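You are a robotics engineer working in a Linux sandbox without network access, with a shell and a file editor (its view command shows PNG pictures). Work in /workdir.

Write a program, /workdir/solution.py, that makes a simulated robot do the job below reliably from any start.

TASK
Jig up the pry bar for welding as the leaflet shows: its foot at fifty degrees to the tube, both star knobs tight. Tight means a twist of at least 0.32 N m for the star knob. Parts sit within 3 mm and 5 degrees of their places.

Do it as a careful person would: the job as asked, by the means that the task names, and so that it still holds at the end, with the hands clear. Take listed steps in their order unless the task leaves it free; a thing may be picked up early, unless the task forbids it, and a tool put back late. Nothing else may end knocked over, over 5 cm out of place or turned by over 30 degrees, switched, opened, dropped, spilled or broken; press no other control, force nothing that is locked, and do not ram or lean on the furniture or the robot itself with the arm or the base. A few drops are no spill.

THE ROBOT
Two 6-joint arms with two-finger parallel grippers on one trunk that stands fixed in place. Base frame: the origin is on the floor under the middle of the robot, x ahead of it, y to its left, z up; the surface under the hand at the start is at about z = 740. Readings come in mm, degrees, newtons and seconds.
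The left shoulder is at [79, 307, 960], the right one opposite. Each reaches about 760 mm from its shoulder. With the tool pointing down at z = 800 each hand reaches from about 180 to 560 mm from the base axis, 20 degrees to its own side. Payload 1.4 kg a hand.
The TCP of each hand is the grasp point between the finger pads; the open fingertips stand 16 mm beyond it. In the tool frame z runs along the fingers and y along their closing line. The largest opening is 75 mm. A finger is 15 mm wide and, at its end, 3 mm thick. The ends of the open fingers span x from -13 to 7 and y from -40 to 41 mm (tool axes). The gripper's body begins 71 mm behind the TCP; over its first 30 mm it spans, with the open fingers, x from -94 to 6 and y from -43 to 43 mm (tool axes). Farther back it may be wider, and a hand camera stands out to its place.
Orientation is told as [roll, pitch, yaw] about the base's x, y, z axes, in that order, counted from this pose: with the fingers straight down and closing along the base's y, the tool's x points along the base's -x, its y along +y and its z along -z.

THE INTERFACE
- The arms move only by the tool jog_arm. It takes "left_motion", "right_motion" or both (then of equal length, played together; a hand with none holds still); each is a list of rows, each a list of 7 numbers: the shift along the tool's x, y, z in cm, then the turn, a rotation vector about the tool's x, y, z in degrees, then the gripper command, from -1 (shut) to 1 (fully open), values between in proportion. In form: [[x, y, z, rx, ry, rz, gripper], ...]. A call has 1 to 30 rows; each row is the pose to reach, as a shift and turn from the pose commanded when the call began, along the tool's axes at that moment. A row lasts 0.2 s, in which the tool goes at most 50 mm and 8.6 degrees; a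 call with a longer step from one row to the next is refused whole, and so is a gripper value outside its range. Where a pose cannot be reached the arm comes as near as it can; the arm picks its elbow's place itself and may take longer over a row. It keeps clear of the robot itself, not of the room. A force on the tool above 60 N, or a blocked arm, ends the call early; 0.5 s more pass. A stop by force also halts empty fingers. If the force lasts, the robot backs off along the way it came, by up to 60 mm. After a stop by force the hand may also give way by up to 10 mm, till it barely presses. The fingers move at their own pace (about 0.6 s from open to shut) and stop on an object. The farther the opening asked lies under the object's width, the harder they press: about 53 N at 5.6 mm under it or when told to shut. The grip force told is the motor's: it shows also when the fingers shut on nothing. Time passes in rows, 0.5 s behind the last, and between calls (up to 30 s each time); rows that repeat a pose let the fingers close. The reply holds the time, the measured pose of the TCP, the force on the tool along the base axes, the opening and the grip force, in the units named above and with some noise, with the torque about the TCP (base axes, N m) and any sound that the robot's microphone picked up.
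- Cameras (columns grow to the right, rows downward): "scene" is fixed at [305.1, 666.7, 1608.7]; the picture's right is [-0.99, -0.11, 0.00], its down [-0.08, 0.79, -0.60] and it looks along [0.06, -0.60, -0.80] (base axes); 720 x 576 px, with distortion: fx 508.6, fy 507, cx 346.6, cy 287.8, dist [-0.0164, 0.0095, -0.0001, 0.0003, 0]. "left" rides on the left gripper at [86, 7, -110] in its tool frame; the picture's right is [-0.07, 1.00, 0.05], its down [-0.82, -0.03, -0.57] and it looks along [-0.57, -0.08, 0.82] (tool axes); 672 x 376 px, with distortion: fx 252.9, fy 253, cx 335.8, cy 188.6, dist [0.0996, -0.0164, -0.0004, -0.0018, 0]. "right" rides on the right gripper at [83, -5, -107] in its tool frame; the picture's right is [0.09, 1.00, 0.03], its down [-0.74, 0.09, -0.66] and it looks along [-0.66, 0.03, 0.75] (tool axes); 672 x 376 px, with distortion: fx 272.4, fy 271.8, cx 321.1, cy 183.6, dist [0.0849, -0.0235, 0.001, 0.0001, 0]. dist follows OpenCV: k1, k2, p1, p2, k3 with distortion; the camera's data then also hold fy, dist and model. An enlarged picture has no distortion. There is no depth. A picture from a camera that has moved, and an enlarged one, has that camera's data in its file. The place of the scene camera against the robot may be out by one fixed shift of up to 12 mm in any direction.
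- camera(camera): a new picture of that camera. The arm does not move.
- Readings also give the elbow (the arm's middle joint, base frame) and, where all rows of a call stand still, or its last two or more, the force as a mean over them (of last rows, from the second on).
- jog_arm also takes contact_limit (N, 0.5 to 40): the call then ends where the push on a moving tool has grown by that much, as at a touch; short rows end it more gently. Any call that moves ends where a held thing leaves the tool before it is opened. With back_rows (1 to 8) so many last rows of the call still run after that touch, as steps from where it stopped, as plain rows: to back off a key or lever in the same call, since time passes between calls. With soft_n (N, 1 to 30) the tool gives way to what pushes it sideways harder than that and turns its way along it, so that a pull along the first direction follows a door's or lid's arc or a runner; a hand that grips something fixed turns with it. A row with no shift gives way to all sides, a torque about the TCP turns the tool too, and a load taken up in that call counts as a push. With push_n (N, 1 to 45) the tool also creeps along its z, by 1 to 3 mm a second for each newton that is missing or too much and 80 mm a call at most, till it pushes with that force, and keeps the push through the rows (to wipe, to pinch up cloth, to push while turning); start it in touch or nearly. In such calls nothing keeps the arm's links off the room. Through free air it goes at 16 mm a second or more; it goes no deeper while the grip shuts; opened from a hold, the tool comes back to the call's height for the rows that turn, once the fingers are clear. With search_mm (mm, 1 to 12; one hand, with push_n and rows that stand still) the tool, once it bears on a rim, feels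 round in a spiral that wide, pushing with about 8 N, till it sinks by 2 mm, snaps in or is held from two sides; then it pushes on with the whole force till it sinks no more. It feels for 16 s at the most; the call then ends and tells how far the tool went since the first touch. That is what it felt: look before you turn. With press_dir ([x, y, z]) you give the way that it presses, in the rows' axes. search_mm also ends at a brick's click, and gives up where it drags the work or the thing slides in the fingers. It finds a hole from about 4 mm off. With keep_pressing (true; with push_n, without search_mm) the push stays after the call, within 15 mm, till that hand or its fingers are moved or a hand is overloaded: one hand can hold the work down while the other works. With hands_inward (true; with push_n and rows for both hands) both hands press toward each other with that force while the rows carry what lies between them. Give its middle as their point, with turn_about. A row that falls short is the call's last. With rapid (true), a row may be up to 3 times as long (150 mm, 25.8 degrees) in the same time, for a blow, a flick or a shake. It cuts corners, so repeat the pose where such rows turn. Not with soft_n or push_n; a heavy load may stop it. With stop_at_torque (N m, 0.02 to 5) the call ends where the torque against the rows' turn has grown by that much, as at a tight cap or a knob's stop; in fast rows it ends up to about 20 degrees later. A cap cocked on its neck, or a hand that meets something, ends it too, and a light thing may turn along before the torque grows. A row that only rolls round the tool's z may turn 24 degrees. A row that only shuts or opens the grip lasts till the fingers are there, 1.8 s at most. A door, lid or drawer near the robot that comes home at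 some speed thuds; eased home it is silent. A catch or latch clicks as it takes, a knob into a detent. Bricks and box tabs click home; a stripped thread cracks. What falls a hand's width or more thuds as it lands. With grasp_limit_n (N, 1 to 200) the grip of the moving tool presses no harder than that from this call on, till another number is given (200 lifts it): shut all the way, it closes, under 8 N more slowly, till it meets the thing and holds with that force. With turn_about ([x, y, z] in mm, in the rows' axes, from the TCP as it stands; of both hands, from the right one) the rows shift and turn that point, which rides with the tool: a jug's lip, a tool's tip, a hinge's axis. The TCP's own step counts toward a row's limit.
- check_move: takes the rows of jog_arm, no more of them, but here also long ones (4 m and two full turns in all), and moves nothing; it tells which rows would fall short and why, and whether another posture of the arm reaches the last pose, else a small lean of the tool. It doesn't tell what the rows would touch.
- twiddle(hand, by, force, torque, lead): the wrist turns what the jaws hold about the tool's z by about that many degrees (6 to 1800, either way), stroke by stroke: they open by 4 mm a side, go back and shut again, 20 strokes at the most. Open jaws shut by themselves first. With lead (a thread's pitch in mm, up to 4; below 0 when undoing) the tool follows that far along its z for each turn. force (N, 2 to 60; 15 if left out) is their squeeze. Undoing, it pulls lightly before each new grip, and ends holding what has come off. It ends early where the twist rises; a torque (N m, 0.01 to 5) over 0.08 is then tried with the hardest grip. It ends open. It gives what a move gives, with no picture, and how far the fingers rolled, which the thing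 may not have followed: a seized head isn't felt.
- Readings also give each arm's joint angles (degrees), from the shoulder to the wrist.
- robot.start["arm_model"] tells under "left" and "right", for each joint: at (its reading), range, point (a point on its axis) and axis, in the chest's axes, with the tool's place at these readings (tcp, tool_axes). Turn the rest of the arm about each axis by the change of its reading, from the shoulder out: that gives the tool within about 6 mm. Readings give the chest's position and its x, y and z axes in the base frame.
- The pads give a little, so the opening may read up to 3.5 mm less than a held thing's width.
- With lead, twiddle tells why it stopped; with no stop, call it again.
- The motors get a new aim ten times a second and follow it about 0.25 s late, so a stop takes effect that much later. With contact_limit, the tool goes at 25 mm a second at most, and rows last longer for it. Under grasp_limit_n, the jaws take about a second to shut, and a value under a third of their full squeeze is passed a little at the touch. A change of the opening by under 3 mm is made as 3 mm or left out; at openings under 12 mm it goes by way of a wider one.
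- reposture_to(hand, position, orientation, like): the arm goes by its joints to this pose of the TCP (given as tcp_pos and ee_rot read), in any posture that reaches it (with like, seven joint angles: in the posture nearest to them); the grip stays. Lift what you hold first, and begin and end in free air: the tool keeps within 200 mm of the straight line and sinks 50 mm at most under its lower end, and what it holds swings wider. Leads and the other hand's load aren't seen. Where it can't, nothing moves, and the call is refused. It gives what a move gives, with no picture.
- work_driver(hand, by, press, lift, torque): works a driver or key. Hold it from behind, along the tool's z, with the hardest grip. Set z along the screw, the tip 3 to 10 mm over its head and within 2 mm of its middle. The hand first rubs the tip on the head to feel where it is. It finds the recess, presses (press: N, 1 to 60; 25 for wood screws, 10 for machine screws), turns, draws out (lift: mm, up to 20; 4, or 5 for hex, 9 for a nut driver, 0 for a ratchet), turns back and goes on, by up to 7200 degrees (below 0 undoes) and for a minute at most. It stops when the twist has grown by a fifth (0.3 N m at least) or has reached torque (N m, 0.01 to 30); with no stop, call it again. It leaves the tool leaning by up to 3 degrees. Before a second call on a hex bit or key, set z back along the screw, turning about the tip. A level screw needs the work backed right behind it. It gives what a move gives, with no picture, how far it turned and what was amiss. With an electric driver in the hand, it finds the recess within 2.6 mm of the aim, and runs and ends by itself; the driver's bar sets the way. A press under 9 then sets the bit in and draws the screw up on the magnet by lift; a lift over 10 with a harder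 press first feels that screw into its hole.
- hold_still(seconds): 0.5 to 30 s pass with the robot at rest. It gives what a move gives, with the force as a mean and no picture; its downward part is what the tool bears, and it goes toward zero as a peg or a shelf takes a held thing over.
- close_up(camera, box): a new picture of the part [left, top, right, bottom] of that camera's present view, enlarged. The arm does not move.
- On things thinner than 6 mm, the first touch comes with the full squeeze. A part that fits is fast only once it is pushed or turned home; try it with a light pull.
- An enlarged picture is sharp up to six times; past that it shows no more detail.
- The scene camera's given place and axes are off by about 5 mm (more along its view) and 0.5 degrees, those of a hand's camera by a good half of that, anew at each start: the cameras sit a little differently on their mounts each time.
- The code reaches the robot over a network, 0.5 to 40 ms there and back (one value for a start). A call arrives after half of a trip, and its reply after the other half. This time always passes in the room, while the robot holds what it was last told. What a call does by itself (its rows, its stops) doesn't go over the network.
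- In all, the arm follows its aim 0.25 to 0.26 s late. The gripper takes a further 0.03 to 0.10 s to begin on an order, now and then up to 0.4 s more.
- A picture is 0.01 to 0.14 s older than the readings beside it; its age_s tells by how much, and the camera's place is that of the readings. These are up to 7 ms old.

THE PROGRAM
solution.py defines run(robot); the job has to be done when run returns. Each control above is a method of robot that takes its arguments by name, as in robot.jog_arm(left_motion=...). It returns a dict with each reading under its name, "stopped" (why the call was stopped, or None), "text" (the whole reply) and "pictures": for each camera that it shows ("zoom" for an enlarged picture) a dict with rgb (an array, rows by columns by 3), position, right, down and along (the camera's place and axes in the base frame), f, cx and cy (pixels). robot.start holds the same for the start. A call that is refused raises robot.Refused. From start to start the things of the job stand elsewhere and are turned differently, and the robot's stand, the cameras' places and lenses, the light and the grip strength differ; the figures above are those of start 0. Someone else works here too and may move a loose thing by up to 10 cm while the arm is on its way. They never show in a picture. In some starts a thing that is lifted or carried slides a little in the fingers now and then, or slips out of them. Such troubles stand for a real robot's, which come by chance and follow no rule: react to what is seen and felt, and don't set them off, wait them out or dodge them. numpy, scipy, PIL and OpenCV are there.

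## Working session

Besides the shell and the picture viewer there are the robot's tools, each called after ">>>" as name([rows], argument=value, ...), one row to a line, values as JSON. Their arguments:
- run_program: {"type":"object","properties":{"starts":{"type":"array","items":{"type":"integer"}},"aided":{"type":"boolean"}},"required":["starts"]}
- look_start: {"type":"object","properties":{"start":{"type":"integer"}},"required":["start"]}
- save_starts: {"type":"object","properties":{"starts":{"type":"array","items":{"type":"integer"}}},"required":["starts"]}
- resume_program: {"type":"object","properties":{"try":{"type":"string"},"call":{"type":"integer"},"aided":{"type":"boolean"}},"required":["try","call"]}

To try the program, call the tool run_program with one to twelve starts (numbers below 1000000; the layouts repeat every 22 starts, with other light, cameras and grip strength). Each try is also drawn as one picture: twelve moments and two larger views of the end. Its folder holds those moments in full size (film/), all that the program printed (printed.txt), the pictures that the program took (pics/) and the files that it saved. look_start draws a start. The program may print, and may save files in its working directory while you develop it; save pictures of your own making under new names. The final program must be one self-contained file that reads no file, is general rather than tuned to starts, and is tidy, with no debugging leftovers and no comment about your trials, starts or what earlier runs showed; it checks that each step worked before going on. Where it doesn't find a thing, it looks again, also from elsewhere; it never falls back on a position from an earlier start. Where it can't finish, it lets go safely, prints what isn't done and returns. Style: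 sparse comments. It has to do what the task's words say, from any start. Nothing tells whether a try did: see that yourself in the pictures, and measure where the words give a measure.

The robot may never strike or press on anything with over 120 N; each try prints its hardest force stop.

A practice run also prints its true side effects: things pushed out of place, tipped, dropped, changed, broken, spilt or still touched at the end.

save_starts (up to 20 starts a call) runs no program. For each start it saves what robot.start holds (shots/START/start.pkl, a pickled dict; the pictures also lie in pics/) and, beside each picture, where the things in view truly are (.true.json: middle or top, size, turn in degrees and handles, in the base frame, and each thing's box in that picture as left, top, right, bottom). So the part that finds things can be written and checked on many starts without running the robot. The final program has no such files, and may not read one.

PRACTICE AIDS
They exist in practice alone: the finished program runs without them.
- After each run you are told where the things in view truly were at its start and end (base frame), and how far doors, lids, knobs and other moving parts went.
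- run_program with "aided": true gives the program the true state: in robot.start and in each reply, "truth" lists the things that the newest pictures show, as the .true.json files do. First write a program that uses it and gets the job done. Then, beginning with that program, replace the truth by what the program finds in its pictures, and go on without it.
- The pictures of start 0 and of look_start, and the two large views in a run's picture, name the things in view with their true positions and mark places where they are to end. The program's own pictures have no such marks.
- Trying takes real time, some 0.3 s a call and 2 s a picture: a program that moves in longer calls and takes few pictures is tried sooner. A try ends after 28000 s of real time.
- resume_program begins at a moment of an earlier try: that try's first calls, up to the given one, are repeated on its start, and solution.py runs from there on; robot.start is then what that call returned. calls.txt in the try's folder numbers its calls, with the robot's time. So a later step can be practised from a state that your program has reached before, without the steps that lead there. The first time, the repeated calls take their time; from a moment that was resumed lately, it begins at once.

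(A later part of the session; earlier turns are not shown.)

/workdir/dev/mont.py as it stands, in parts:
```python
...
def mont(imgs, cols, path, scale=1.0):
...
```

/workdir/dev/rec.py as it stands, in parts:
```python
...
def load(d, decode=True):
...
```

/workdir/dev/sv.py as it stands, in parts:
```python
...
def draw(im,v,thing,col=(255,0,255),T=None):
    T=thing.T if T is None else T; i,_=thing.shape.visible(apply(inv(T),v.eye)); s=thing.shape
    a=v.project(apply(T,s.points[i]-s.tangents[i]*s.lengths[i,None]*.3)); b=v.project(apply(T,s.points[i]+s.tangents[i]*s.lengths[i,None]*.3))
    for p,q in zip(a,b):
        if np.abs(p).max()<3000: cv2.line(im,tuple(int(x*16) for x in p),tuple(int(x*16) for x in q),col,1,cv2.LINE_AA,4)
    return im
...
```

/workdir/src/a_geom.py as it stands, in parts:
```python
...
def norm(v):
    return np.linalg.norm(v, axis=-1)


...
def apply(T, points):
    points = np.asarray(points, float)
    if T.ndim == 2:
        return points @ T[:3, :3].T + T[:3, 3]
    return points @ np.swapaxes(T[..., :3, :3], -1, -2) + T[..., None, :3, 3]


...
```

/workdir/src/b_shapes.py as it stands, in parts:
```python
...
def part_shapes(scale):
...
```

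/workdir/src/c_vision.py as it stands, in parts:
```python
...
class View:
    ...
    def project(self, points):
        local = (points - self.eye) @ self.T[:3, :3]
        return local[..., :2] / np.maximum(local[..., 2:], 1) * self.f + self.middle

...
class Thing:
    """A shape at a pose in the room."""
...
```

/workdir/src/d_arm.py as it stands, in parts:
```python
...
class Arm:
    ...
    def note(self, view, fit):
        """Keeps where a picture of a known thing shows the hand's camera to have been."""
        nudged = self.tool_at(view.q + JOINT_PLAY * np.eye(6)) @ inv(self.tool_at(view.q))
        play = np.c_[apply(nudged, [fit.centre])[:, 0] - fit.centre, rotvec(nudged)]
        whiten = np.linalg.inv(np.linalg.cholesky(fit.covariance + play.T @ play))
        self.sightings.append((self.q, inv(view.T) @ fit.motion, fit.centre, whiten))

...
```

```bash
cd /workdir && for f in solution.py dev/lib.py dev/rec.py dev/sv.py dev/cache.py dev/dims.py dev/t1.py dev/mock.py dev/mont.py; do echo "#### $f"; cat $f; done
```

```text
#### solution.py
exec(open('/workdir/dev/lib.py').read())
from rec import Rec
def run(robot):
    robot=Rec(robot); log=open('log.txt','w',buffering=1); t0=time.time(); c0=time.process_time()
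    def say(*a): print('%4d %4d %4d'%(time.time()-t0,time.process_time()-c0,robot.n),*a,file=log)
    R=Room(robot); out=[]
    pic=R.picture
    def picture(arm,frame):
        v=pic(arm,frame); out.append(dict(tag='finger' if tag=='cal' and len(arm.sightings)>last.get(arm,0) and len(arm.sightings)<=3 else tag,side=arm.side if arm else None,qs=[a.q for a in R.arms],ws=[a.width for a in R.arms],T=v.T,f=v.f,cx=v.middle[0]+.5,cy=v.middle[1]+.5,png=cv2.imencode('.png',v.rgb)[1]))
        if arm: last[arm]=len(arm.sightings)
        return v
    R.picture=picture; last={}
    tag='plate'; R.find_plate(); say('plate',R.plate.scale)
    tag='cal'; f=R.learn_arms(); say('factors',f,np.array(f)*R.plate.scale*400); R.rescale(np.mean(f))
    for a in R.arms: say(a.error)
    tag='survey'; R.survey()
    for v in out:
        if v['tag']=='survey': v['tag']='full' if v['side'] else 'scene'
    import resource
    say('done',resource.getrusage(0).ru_maxrss//1000)
    pickle.dump(dict(views=out,scene=R.scene.T,plate=(R.plate.T,R.plate.scale),leaflet=R.fixtures[1].T,lscale=R.leaflet.shape.corners[:,1].max()/224,arms=[dict(error=a.error,sightings=a.sightings) for a in R.arms]),open('survey.pkl','wb'))
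#### dev/lib.py
import os; os.environ.setdefault('OMP_NUM_THREADS','1'); os.environ.setdefault('OPENBLAS_NUM_THREADS','1')
import sys,glob,pickle,time; sys.path.insert(0,'/workdir/dev')
for _f in sorted(glob.glob('/workdir/src/*.py')): exec(compile(open(_f).read(),_f,'exec'))
from rec import load,rdir
from mont import mont,rd
from truth import truth
np.set_printoptions(precision=2,suppress=True,linewidth=200)
#### dev/rec.py
import pickle, time, os, numpy as np, cv2
class Rec:
    """Wraps the robot and appends every call with its reply to rec.pkl (pictures as png)."""
    def __init__(s, robot):
        s._r=robot; s.start=robot.start; s.Refused=robot.Refused; s._f=open('rec.pkl','wb'); s.n=0; s.real=0
        s._put('start',{},robot.start)
    def _put(s,name,kw,r):
        if isinstance(r,dict):
            r=dict(r); r['pictures']={k:dict(p,rgb=cv2.imencode('.png',p['rgb'])[1]) for k,p in r.get('pictures',{}).items()}
        pickle.dump((name,kw,r),s._f); s._f.flush()
    def __getattr__(s,name):
        fn=getattr(s._r,name)
        def call(**kw):
            s.n+=1; t=time.time()
            try: r=fn(**kw)
            except s.Refused as e:
                s._put(name,kw,'REFUSED '+str(e)); raise
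            s.real+=time.time()-t
            s._put(name,kw,r); s.last=r; return r
        return call
def load(d, decode=True):
    out=[]
    with open(os.path.join(d,'rec.pkl'),'rb') as f:
        while True:
            try: name,kw,r=pickle.load(f)
            except (EOFError,pickle.UnpicklingError): break
            if decode and isinstance(r,dict):
                for p in r['pictures'].values(): p['rgb']=cv2.imdecode(p['rgb'],1)
            out.append((name,kw,r))
    return out
def rdir(n):
    import glob
    return glob.glob('/workdir/runs/%03d_*'%int(n))[0]
class End(BaseException): pass
class Replay:
    """Feeds a recording back to the program; ends where the program asks for something else."""
    class Refused(Exception): pass
    def __init__(s,d,stop=10**9,strict=True):
        s.L=load(d,False); s.n=0; s.stop=stop; s.strict=strict; s.start=s._get(0); s.real=0
    def _get(s,i):
        r=s.L[i][2]
        if isinstance(r,str): raise s.Refused(r)
        s.last=dict(r,pictures={k:dict(p,rgb=cv2.imdecode(p['rgb'],1)) for k,p in r['pictures'].items()}); return s.last
    def __getattr__(s,name):
        def call(**kw):
            if s.n+1>=min(len(s.L),s.stop+1): raise End('end at %d'%s.n)
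            n,k,_=s.L[s.n+1]
            same=n==name and k.keys()==kw.keys() and all(k[a]==kw[a] if isinstance(k[a],str) else (not s.strict or np.shape(k[a])==np.shape(kw[a]) and np.allclose(k[a],kw[a],atol=8 if a=='box' else .3)) for a in k)
            if not same: raise End('diverged at %d: %s %s'%(s.n+1,name,n))
            s.n+=1; return s._get(s.n)
        return call
#### dev/sv.py
from lib import *
from rec import *
class Stub: pass
def survey(d):
    """Room, views and truth (in the room's frame) of a recorded survey."""
    D=pickle.load(open(d+'/survey.pkl','rb')); L=load(d,False); r=Stub(); r.start=dict(L[0][2],pictures={k:dict(p,rgb=cv2.imdecode(p['rgb'],1)) for k,p in L[0][2]['pictures'].items()})
    R=Room(r); R.scene.T=D['scene']; R.plate=Plate(*D['plate']); R.fixtures=[R.plate,Thing('leaflet',leaflet_shape(D.get('lscale',1)),D['leaflet'])]; R.leaflet=R.fixtures[1]; R.bench=R.plate.T[2,3]-PLATE_TOP*R.plate.scale
    for a,s in zip(R.arms,D['arms']): a.error=s['error']; a.sightings=s['sightings']
    V=[]
    for v in D['views']:
        for a,q,w in zip(R.arms,v['qs'],v['ws']): a.q,a.width=q,w
        arm={a.side:a for a in R.arms}.get(v['side'])
        w=View(dict(v,rgb=cv2.imdecode(v['png'],1)),R.camera(arm).T,sum((a.body(fittings=a is not arm) for a in R.arms),TRUNK)); w.tag=v['tag']; w.arm=arm; V.append(w)
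        if arm: w.q,w.width=arm.q,arm.width
    fs=[]
    for a in R.arms:
        a.note_fingers([v for v in V if v.tag=='finger' and v.arm is a and v.width>70]); a.error*=0; a.calibrate(R.plate.T[:3,3],.015); fs.append(a.calibrate(R.plate.T[:3,3],.015))
    R.fs=np.array(fs)*R.plate.scale*400; R.rescale(np.mean(fs))
    for v in V: v.T=v.arm.tool_at(v.q)@v.arm.mount() if v.arm else R.scene.T
    T=[]
    for _,_,r in L[::-1]:
        for t in r.get('truth',[]):
            if not any(o['name']==t['name'] and norm(np.subtract(o['centre'],t['centre']))<12 for o in T): T.append(dict(t))
    pl=[t for t in T if t['name']=='jig plate'][0]; s=pl['size'][0]/400
    M=R.plate.T@inv(pose(np.add(pl['centre'],[0,0,-15.7*s]))@spin(pl['yaw']))
    K={'stop pin':'pin','tube saddle':'saddle','clamp strap':'strap','copper chill block':'chill','angle block':'block','handle tube':'tube','steel sleeve':'sleeve','forged bar foot':'foot','star knob':'knob'}
    for t in T: t['c']=apply(M,t['centre']); t['kind']=K.get(t['name'],t['name'])
    R.true_scale=s
    return R,V,T
def draw(im,v,thing,col=(255,0,255),T=None):
    T=thing.T if T is None else T; i,_=thing.shape.visible(apply(inv(T),v.eye)); s=thing.shape
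    a=v.project(apply(T,s.points[i]-s.tangents[i]*s.lengths[i,None]*.3)); b=v.project(apply(T,s.points[i]+s.tangents[i]*s.lengths[i,None]*.3))
    for p,q in zip(a,b):
        if np.abs(p).max()<3000: cv2.line(im,tuple(int(x*16) for x in p),tuple(int(x*16) for x in q),col,1,cv2.LINE_AA,4)
    return im
def drawbody(im,v,body,col=(0,255,255)):
    for c,_ in body.solids:
        if ((c-v.eye)@v.T[:3,2]).min()>5: cv2.polylines(im,[cv2.convexHull((v.project(c)*16).astype(np.int32))],True,col,1,cv2.LINE_AA,4)
    return im
#### dev/cache.py
from sv import *
DS=sorted(os.path.dirname(p) for p in glob.glob('/workdir/runs/01[56]*/survey.pkl'))
def tc(S): return (S.corners.min(0)+S.corners.max(0))/2
def pmap(f,xs):
    import multiprocessing as mp
    with mp.Pool(2) as p: return p.map(f,xs,1)
def cal(d):
    R,V,T=survey(d); V=[v for v in V if v.tag in('scene','full')]
    t=[t for t in T if t['kind']=='jig parts board'][0]; S=jig_board_shape(R.plate.scale); SV=[v for v in V if v.tag=='scene']
    f=max((Fit([Thing('b',S,pose(np.r_[t['c'][:2],R.bench])@spin(t['yaw']+y))],SV,Body(),np.diag([.01,.01,100,1e4,1e4,.1]),(10,5,2,1)) for y in (90,270)),key=lambda f:f.support); B=Thing('jig board',S,f.T)
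    R.fixtures.append(B); R.recalibrate(V,[R.plate,B]); o=R.plate.T[:3,3]; dy=wrap(heading(B.centre-o)-heading(t['c']-o))
    for t in T: t['c']=o+rot(dy*Z)@(t['c']-o)
    return R,V,T
cv2.setNumThreads(1)
#### dev/dims.py
from sv import *
def tune(make,p,insts,sig,rounds=4,spread=(3,5),slack=1.0,first=(4,2,1),kind='x'):
    """make(params, inst)->Shape; insts: dicts with T, views, others."""
    names=list(p); x=np.array([p[n] for n in names],float); x0=x.copy(); sg=np.array([sig.get(n,1.0) for n in names])
    for it in range(rounds):
        cache={}
        def mk(x,I):
            k=(x.tobytes(),round(I.get('w',0)),I.get('scale'))
            if k not in cache: cache[k]=make(dict(zip(names,x)),I)
            return cache[k]
        H=np.diag(sg**-2.); g=-H@(x-x0); res=[]
        for I in insts:
            key=lambda s:np.c_[s.points,3*(s.left+s.right),3*np.abs(s.tangents)]
            S=mk(x,I); th=Thing(kind,S,I['T']); V=I['views']; oth=I.get('others',Body())
            f=Fit([th],V,oth,spread,first if it==0 or I.get('fixed') else (1.5,1),slack); I['fit']=f
            if not I.get('fixed'): I['T']=f.T
            D=[]
            for k in range(len(x)):
                S2=mk(x+.05*np.eye(len(x))[k],I); j=cKDTree(key(S2)).query(key(S))[1]; D.append((S2.points[j]-S.points,S2.inset[j]-S.inset,S2.tangents[j]))
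            n=len(x); m=n+6+3*len(V); A=np.zeros((m,m)); b=np.zeros(m); tree=cKDTree(S.points)
            A[np.arange(n,m),np.arange(n,m)]=np.r_[np.repeat(spread,3),np.full(3*len(V),max(slack,.01))]**-2.
            for v,view in enumerate(V):
                Tv=shifted(f.T,f.shifts[v]); s=th.sight(view,Tv,(oth+view.robot_body).between(f.centre,view.eye,S.radius+15),1.0)
                if not s: continue
                P,Ln,ac,off,st,px=s; mer=st/(1+(off/(.4+.7*px[:,None]))**2)**2; k=np.arange(len(P)),mer.argmax(1); w=mer[k]*Ln/10/((.3*px)**2+.01)
                i=tree.query(apply(inv(Tv),P))[1]; al=ac@Tv[:3,:3]; vi,out=S.visible(apply(inv(Tv),view.eye)); O=np.zeros_like(S.points); O[vi]=out; J=np.zeros((len(P),m))
                for c,(d,di,t) in enumerate(D): J[:,c]=(((d-t*(d*t).sum(1,keepdims=True))[i]-O[i]*di[i,None])*al).sum(1)/.05
                J[:,:n]=np.where(np.abs(J[:,:n])>4,0,J[:,:n])
                J[:,n:n+3]=J[:,n+6+3*v:n+9+3*v]=ac; J[:,n+3:n+6]=np.radians(np.cross(P-f.centre,ac)); A+=J.T@(J*w[:,None]); b+=J.T@(w*off[k]); res.append(np.c_[off[k],w])
            b[n+6:]-=f.shifts.ravel()/max(slack,.01)**2
            if I.get('fixed'): b[n:n+6]-=np.r_[apply(f.motion,f.centre)-f.centre,rotvec(f.motion)]/np.repeat(spread,3)**2
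            K=np.linalg.solve(A[n:,n:],np.c_[A[n:,:n],b[n:]]); H+=A[:n,:n]-A[:n,n:]@K[:,:-1]; g+=b[:n]-A[:n,n:]@K[:,-1]
        x=x+np.linalg.solve(H,g); r=np.vstack(res); sd=np.sqrt(np.diag(np.linalg.inv(H)))
    print(kind,len(insts),'rms %.3f sup %.2f'%(np.sqrt(np.average(r[:,0]**2,weights=r[:,1])),np.mean([I['fit'].support for I in insts])),' '.join('%s=%.2f(%.2f)'%a for a in zip(names,x,sd)))
    return dict(zip(names,x))
#### dev/t1.py
from cache import *
import copy
def go(d):
    R,V,T=cal(d); sh=part_shapes(R.plate.scale); out=[]; I=[]
    for t in sorted(T,key=lambda t:t['kind']):
        k=t['kind']
        if k not in sh: continue
        S=sh[k]; seeds=[pose(t['c'])@spin(t['yaw']+y)@pose(-tc(S)) for y in (0,90)] if t['tilt']<5 else ()
        P,s=match_near(R,k,S,t['c'],V,R.plate.body,seeds); vs=best_views(V,t['c'],S.radius,R.standing()); th=Thing(k,S,P[0])
        f=Fit([th],vs,R.standing(),(5,10),(4,2,1),1.0); e=apply(f.T,tc(S))-t['c']; tl=angle_between(f.T[:3,2],Z)
        out.append('%s %.0f/%.0f/%.0f%s'%(k[:3],norm(e),100*s[0],100*f.support,'!%d' %(tl-t['tilt']) if abs(tl-t['tilt'])>5 else ''))
        if abs(wrap(tl-t['tilt'],180 if k=='sleeve' else 360))<5 and norm(e)<6:
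            ws=[]
            for v in vs:
                w=copy.copy(v); p=v.project(apply(f.T,S.corners)); lo,hi=np.clip([p.min(0)-30,p.max(0)+30],0,v.size).astype(int); w.rgb=v.rgb[lo[1]:hi[1],lo[0]:hi[0]].copy(); w.middle=v.middle-lo; w.size=hi-lo; w.arm=v.arm and v.arm.side; ws.append(w)
            I.append(dict(kind=k,T=f.T,views=ws,scale=R.plate.scale,others=R.standing(),e=e,size=np.array(t['size'])/R.true_scale,tilt=t['tilt'],bench=R.bench))
    return d[-2:]+' '+' '.join(out),I
r=pmap(go,DS); print('\n'.join(a for a,_ in r)); I=sum((b for _,b in r),[]); pickle.dump(I,open('/tmp/inst.pkl','wb'))
for k in part_shapes(1): print(k,sum(i['kind']==k for i in I),np.mean([i['e'] for i in I if i['kind']==k],0),np.mean([i['size'] for i in I if i['kind']==k],0))
#### dev/mock.py
from lib import *
class Mock:
    """Kinematic stand-in for the robot (no pictures, no physics)."""
    class Refused(Exception): pass
    def __init__(s,i):
        s.start=pickle.load(open(f'/workdir/shots/{i}/start.pkl','rb')) if isinstance(i,int) else i; s.n=0; s.rows=0
        s.T={d:pose(s.start[d+'_tcp_pos'],Rotation.from_euler('xyz',s.start[d+'_ee_rot'],degrees=True).as_matrix()@np.diag([-1,1,-1.])) for d in ('left','right')}; s.w={'left':75,'right':75}
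    def reply(s):
        r=dict(stopped=None,text='',time=s.rows*.2+s.n*.5)
        for d,T in s.T.items():
            r.update({d+'_tcp_pos':T[:3,3],d+'_ee_rot':Rotation.from_matrix(T[:3,:3]@np.diag([-1,1,-1.])).as_euler('xyz',degrees=True),d+'_width':s.w[d],d+'_force':np.zeros(3),d+'_mean force':np.zeros(3),d+'_ft_torque':np.zeros(3),d+'_gripper_force':0})
        return r
    def jog_arm(s,**k):
        s.n+=1
        for d in s.T:
            if d+'_motion' in k:
                m=np.array(k[d+'_motion']); D=np.concatenate([np.eye(4)[None],pose(m[:,:3]*10,rot(m[:,3:6]))]); a,b=gap(D[:-1],D[1:]); s.rows+=len(m)
                assert len(m)<=30 and a.max()<=50 and b.max()<=8.6,(a.max(),b.max())
                s.T[d]=s.T[d]@D[-1]; s.w[d]=37.5*(m[-1,6]+1)
        return s.reply()
#### dev/mont.py
import sys, numpy as np, cv2, pickle
def mont(imgs, cols, path, scale=1.0):
    h = max(i.shape[0] for i in imgs); w = max(i.shape[1] for i in imgs)
    rows = (len(imgs)+cols-1)//cols
    M = np.zeros((rows*h, cols*w, 3), np.uint8)
    for k, i in enumerate(imgs):
        if i.ndim == 2: i = np.dstack([i]*3)
        M[(k//cols)*h:(k//cols)*h+i.shape[0], (k%cols)*w:(k%cols)*w+i.shape[1]] = i
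    if scale != 1: M = cv2.resize(M, None, fx=scale, fy=scale, interpolation=cv2.INTER_AREA if scale<1 else cv2.INTER_CUBIC)
    cv2.imwrite(path, M[..., ::-1])
def rd(p): return cv2.imread(p)[..., ::-1].copy()
if __name__ == '__main__':
    out, cols, scale = sys.argv[1], int(sys.argv[2]), float(sys.argv[3])
    mont([rd(p) for p in sys.argv[4:]], cols, out, scale)
```

```bash
cd /workdir && sed -i 's/self.sightings.append((self.q, inv(view.T)/self.sightings.append((view.q, inv(view.T)/' src/d_arm.py && cd dev && time python t1.py
```

```text
44 blo 3/56/45 chi 2/71/59 foo 1/50/77 kno 2/36/41 kno 1/32/36 pin 2/54/35 pin 2/48/34 pin 2/56/32 sad 2/80/66 sad 2/64/59 sle 2/35/59!179 str 3/79/62 str 3/72/64 tub 2/60/78
46 blo 5/42/28 chi 6/48/43 foo 4/41/73 kno 3/35/50 kno 3/37/48 pin 3/39/54 pin 2/44/51 pin 2/44/51 sad 9/49/38!89 sad 1/47/38 sle 2/38/74!179 str 3/46/48 str 4/48/42 tub 4/47/56
47 blo 2/79/78 chi 3/60/54 foo 2/44/76 kno 1/35/45 kno 1/31/42 pin 3/71/64 pin 3/73/66 pin 2/77/64 sad 2/67/56 sad 3/71/55 sle 1/36/60!179 str 3/78/62 str 3/78/58 tub 5/53/72
48 blo 4/56/46 chi 4/37/35 foo 3/41/79 kno 3/48/50!5 kno 1/39/44 pin 5/41/34 pin 5/30/29 pin 6/28/23 sad 3/47/51 sad 4/54/52 sle 2/39/74 str 5/65/58 str 6/64/59 tub 7/61/81
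49 blo 1/85/53 chi 1/70/45 foo 2/41/74 kno 2/34/53 kno 2/35/52 pin 1/72/69 pin 1/79/67 pin 1/73/66 sad 2/92/73 sad 1/81/67 sle 1/34/69 str 2/80/64 str 1/81/70 tub 4/57/75
50 blo 2/87/67 chi 1/71/75 foo 1/42/83 kno 1/40/35 kno 1/38/37 pin 1/40/45 pin 1/52/55 pin 1/68/68 sad 1/73/59 sad 2/61/51 sle 1/30/65 str 2/67/67 str 4/68/72 tub 6/58/74
51 blo 2/94/74 chi 2/63/41 foo 3/43/79 kno 2/35/43 kno 2/35/40 pin 2/54/44 pin 1/59/55 pin 2/50/38 sad 3/73/59 sad 2/65/56 sle 2/41/66!176 str 3/68/51 str 3/72/54 tub 5/65/76
52 blo 3/83/56 chi 2/71/60 foo 2/48/71 kno 1/40/46 kno 1/27/44 pin 1/65/61 pin 1/59/49 pin 2/56/40 sad 2/62/62 sad 2/66/58 sle 2/37/72!179 str 1/77/68 str 2/72/61 tub 9/61/77
53 blo 4/82/65 chi 3/59/46 foo 2/47/73 kno 2/47/52 kno 2/40/45 pin 2/40/32 pin 1/53/43 pin 1/49/41 sad 2/64/59 sad 1/57/55 sle 3/33/63!178 str 3/53/54 str 3/61/68 tub 5/68/76
55 blo 3/73/56 chi 2/74/71 foo 1/44/80 kno 1/43/56 kno 4/47/59 pin 1/64/57 pin 13/52/42 pin 2/59/59 sad 3/77/60 sad 2/65/60 sle 1/42/74 str 3/68/70 str 2/72/70 tub 4/54/73
54 blo 3/52/50 chi 2/85/76 foo 2/50/82 kno 1/42/41 kno 0/35/39 pin 1/60/55 pin 1/51/50 pin 1/60/55 sad 2/73/67 sad 1/60/45 sle 2/38/67!178 str 1/53/45 str 1/49/39 tub 5/52/72
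56 blo 3/92/72 chi 1/76/60 foo 4/43/74 kno 2/52/63 kno 2/36/55 pin 2/57/44 pin 2/58/46 pin 1/56/48 sad 3/83/68 sad 3/72/68 sle 1/44/74 str 3/84/77 str 3/80/75 tub 6/56/65
57 blo 1/78/65 chi 1/72/66 foo 1/44/77 kno 1/35/42 kno 1/30/43 pin 1/55/38 pin 1/46/44 pin 1/52/40 sad 1/63/50 sad 1/57/47 sle 1/20/61!178 str 2/71/60 str 3/73/56 tub 5/59/71
58 blo 2/80/60 chi 1/58/47 foo 2/46/74 kno 1/41/46 kno 1/28/39 pin 1/50/50 pin 2/57/44 pin 1/76/67 sad 2/65/56 sad 2/66/60 sle 2/46/71!179 str 2/73/52 str 2/85/59 tub 3/63/73
59 blo 1/63/30 chi 2/64/39 foo 2/43/76 kno 2/43/56 kno 4/44/51 pin 2/56/54 pin 3/55/56 pin 1/64/54 sad 3/82/70 sad 3/77/64 sle 2/41/63!179 str 2/72/63 str 3/70/70 tub 3/50/73
60 blo 2/68/57 chi 1/73/66 foo 1/57/85 kno 2/47/50 kno 1/41/48 pin 2/71/65 pin 1/76/66 pin 2/75/66 sad 2/74/63 sad 2/75/62 sle 2/46/74 str 2/78/62 str 3/79/65 tub 5/55/79
61 blo 2/47/15 chi 2/60/35 foo 1/44/77 kno 2/42/53 kno 2/52/49 pin 1/64/71 pin 1/51/68 pin 2/65/68 sad 1/60/45 sad 2/58/53 sle 1/42/75 str 2/65/44 str 3/56/39 tub 4/72/85
62 blo 2/77/46 chi 2/63/52 foo 2/48/85 kno 0/49/43 kno 1/31/37 pin 2/55/46 pin 2/58/41 pin 28/55/44 sad 3/70/54 sad 3/60/49 sle 1/44/66!174 str 2/76/53 str 2/82/47 tub 8/70/77
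64 blo 3/62/40 chi 1/78/76 foo 4/38/87 kno 1/39/46 kno 2/44/47 pin 1/57/47 pin 1/58/47 pin 1/64/50 sad 3/76/69 sad 3/66/71 sle 4/42/67!169 str 2/64/51 str 2/70/61 tub 3/63/83
65 blo 1/56/28 chi 3/67/53 foo 3/36/75 kno 0/33/43 kno 1/35/43 pin 2/54/40 pin 1/74/66 pin 2/66/66 sad 3/72/48 sad 3/59/42 sle 1/33/63 str 2/75/50 str 2/81/51 tub 3/48/70
67 blo 3/95/78 chi 2/77/67 foo 4/60/63 kno 1/35/36 kno 2/33/41 pin 1/44/23 pin 1/53/30 pin 2/57/30 sad 2/73/65 sad 3/80/64 sle 2/40/62 str 3/78/57 str 3/84/53 tub 6/61/77
pin 61 [-0.43 -0.69 -0.54] [19.95 19.95 45.03]
chill 21 [ 0.54 -0.41 -1.33] [32.11 32.11 26.99]
saddle 41 [ 0.17 -0.69 -1.78] [28.02 56.05 40.01]
block 21 [-0.35 -0.69 -1.75] [90.27 41.05 38.  ]
tube 16 [ 1.3   0.87 -3.63] [296.81  40.    20.  ]
sleeve 19 [ 0.49  0.12 -0.5 ] [19.93 19.93 34.07]
foot 21 [ 0.16 -0.28 -1.21] [126.06  23.89  44.05]
strap 42 [ 0.46 -0.5  -2.  ] [21.92 97.99 52.01]
knob 41 [0.3  0.36 0.5 ] [38.  38.  20.9]
real	0m43.380s
user	1m20.662s
sys	0m0.899s
```

View /workdir/start0/pics/000_scene.png

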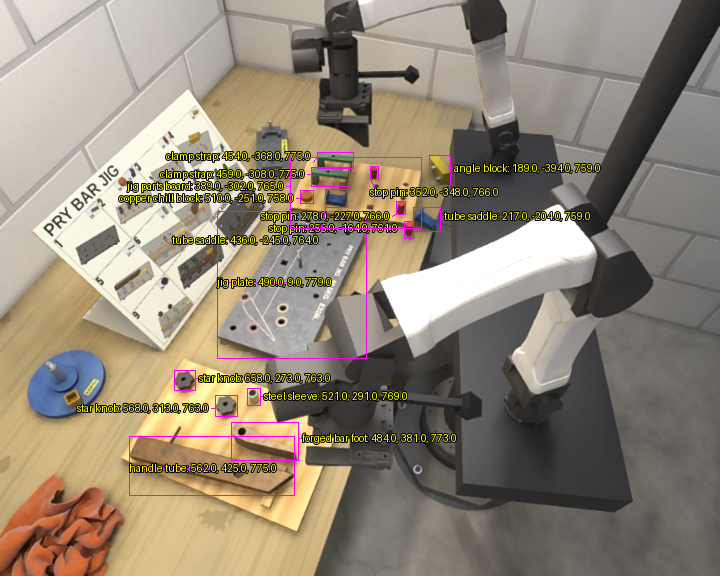

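```bash
cd /workdir/dev && cat > t2.py <<'E'
from cache import *
I=pickle.load(open('/tmp/inst.pkl','rb'))
def crops(kind,n,size=220,ov=True):
    c=[(v.f/norm(v.eye-i['T'][:3,3])*(v.size.min()>80),k,i,v) for k,(i,v) in enumerate((i,v) for i in I if i['kind']==kind for v in i['views'])]
    c.sort(key=lambda r:-r[0]); out=[]
    for _,_,i,v in c[:n]:
        S=part_shapes(i['scale'])[kind]; p=v.project(apply(i['T'],S.corners)); m=(p.min(0)+p.max(0))/2; k=size/((p.max(0)-p.min(0)).max()*1.15)
        im=cv2.warpAffine(v.rgb,np.array([[k,0,size/2-k*m[0]],[0,k,size/2-k*m[1]]]),(size,size),flags=cv2.INTER_CUBIC)
        import copy; w=copy.copy(v); w.f=v.f*k; w.middle=(v.middle-m)*k+size/2
        out.append(draw(im,w,Thing(kind,S,i['T'])) if ov else im)
    return out
if __name__=='__main__':
    mont(crops('tube',4,660),2,'/tmp/a.png')
E
python t2.py; ls /workdir/runs/007_start13/ /workdir/runs/007_start13/pics | head -60
```

```text
/workdir/runs/007_start13/:
calls.txt
film
film.png
pics
printed.txt
rec.pkl
solution.py

/workdir/runs/007_start13/pics:
000_left.json
000_left.png
000_right.json
000_right.png
000_scene.json
000_scene.png
004_zoom.json
004_zoom.png
005_zoom.json
005_zoom.png
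006_zoom.json
006_zoom.png
007_zoom.json
007_zoom.png
008_zoom.json
008_zoom.png
009_zoom.json
009_zoom.png
010_zoom.json
010_zoom.png
011_zoom.json
011_zoom.png
012_zoom.json
012_zoom.png
013_zoom.json
013_zoom.png
014_zoom.json
014_zoom.png
015_zoom.json
015_zoom.png
016_zoom.json
016_zoom.png
017_zoom.json
017_zoom.png
018_zoom.json
018_zoom.png
021_zoom.json
021_zoom.png
023_zoom.json
023_zoom.png
026_zoom.json
026_zoom.png
028_zoom.json
028_zoom.png
031_zoom.json
031_zoom.png
033_zoom.json
033_zoom.png
036_zoom.json
036_zoom.png
```

View /tmp/a.png

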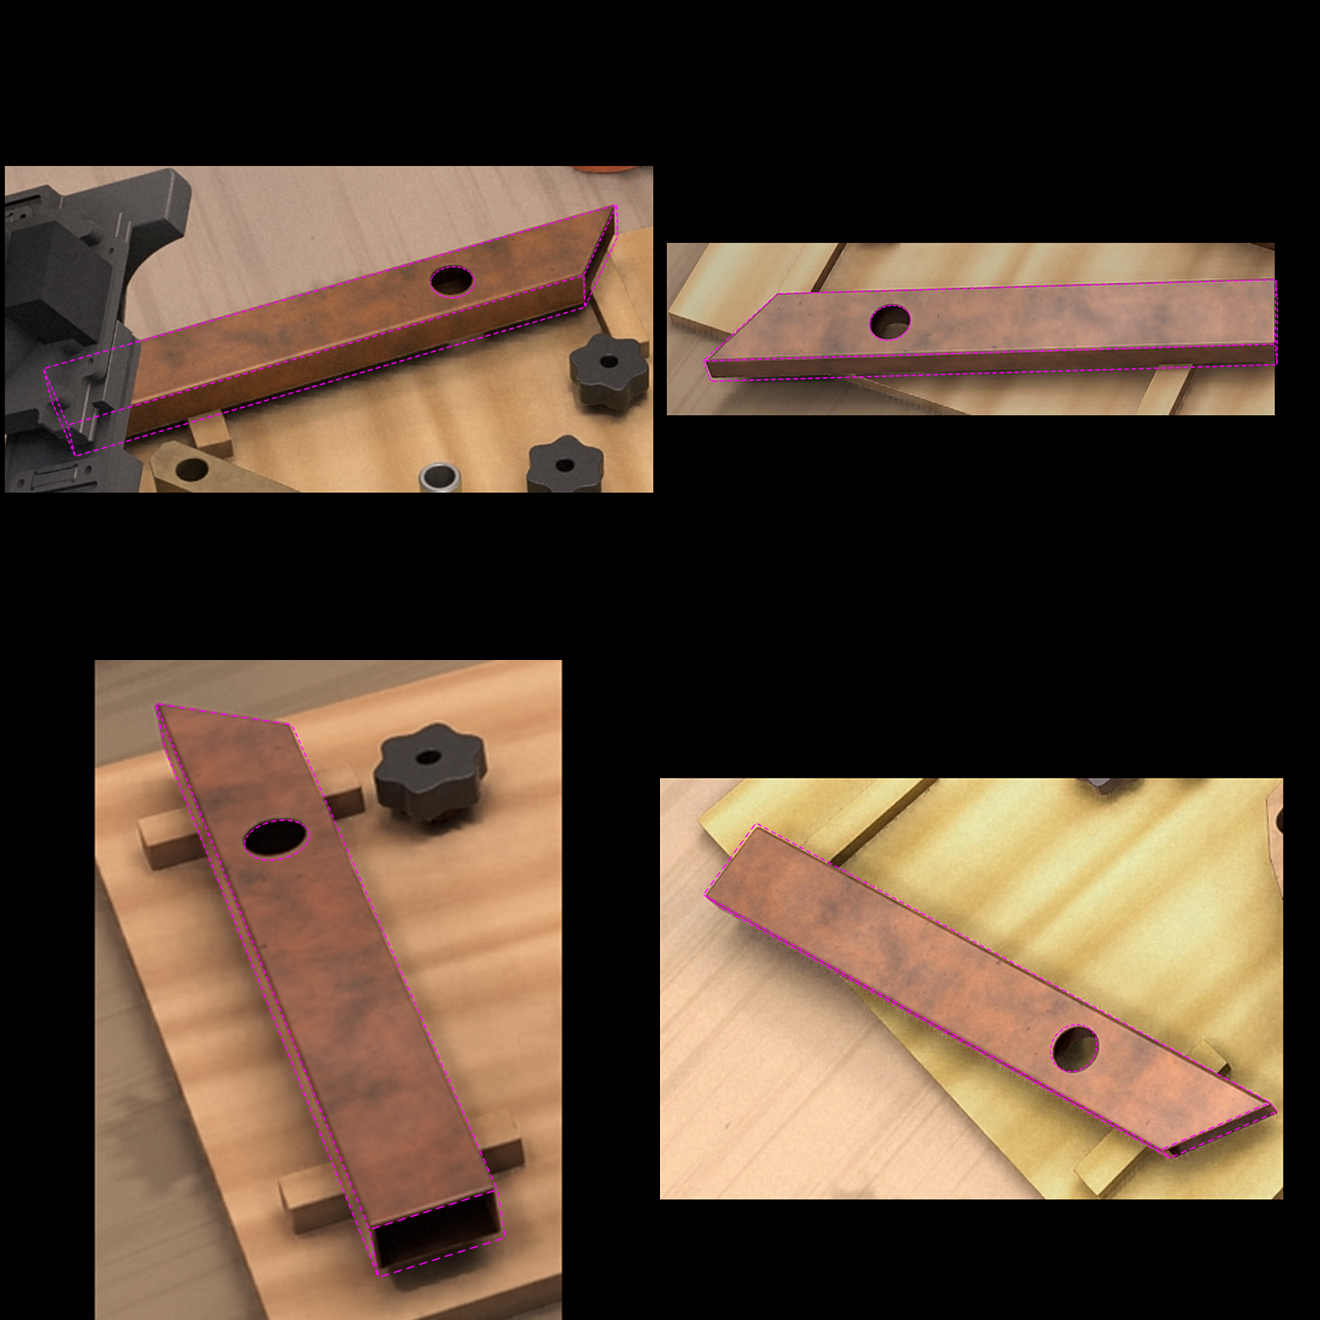

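```bash
cd /workdir/dev && python -c "
from t2 import *
out=[]
for k in ['pin','chill','saddle','block','sleeve','foot','strap','knob']:
    a=crops(k,3,230,False); b=crops(k,3,230); out+=[x for p in zip(a,b) for x in p]
mont(out[:24],6,'/tmp/a.png'); mont(out[24:],6,'/tmp/b.png')"
```

```text
(no output)
```

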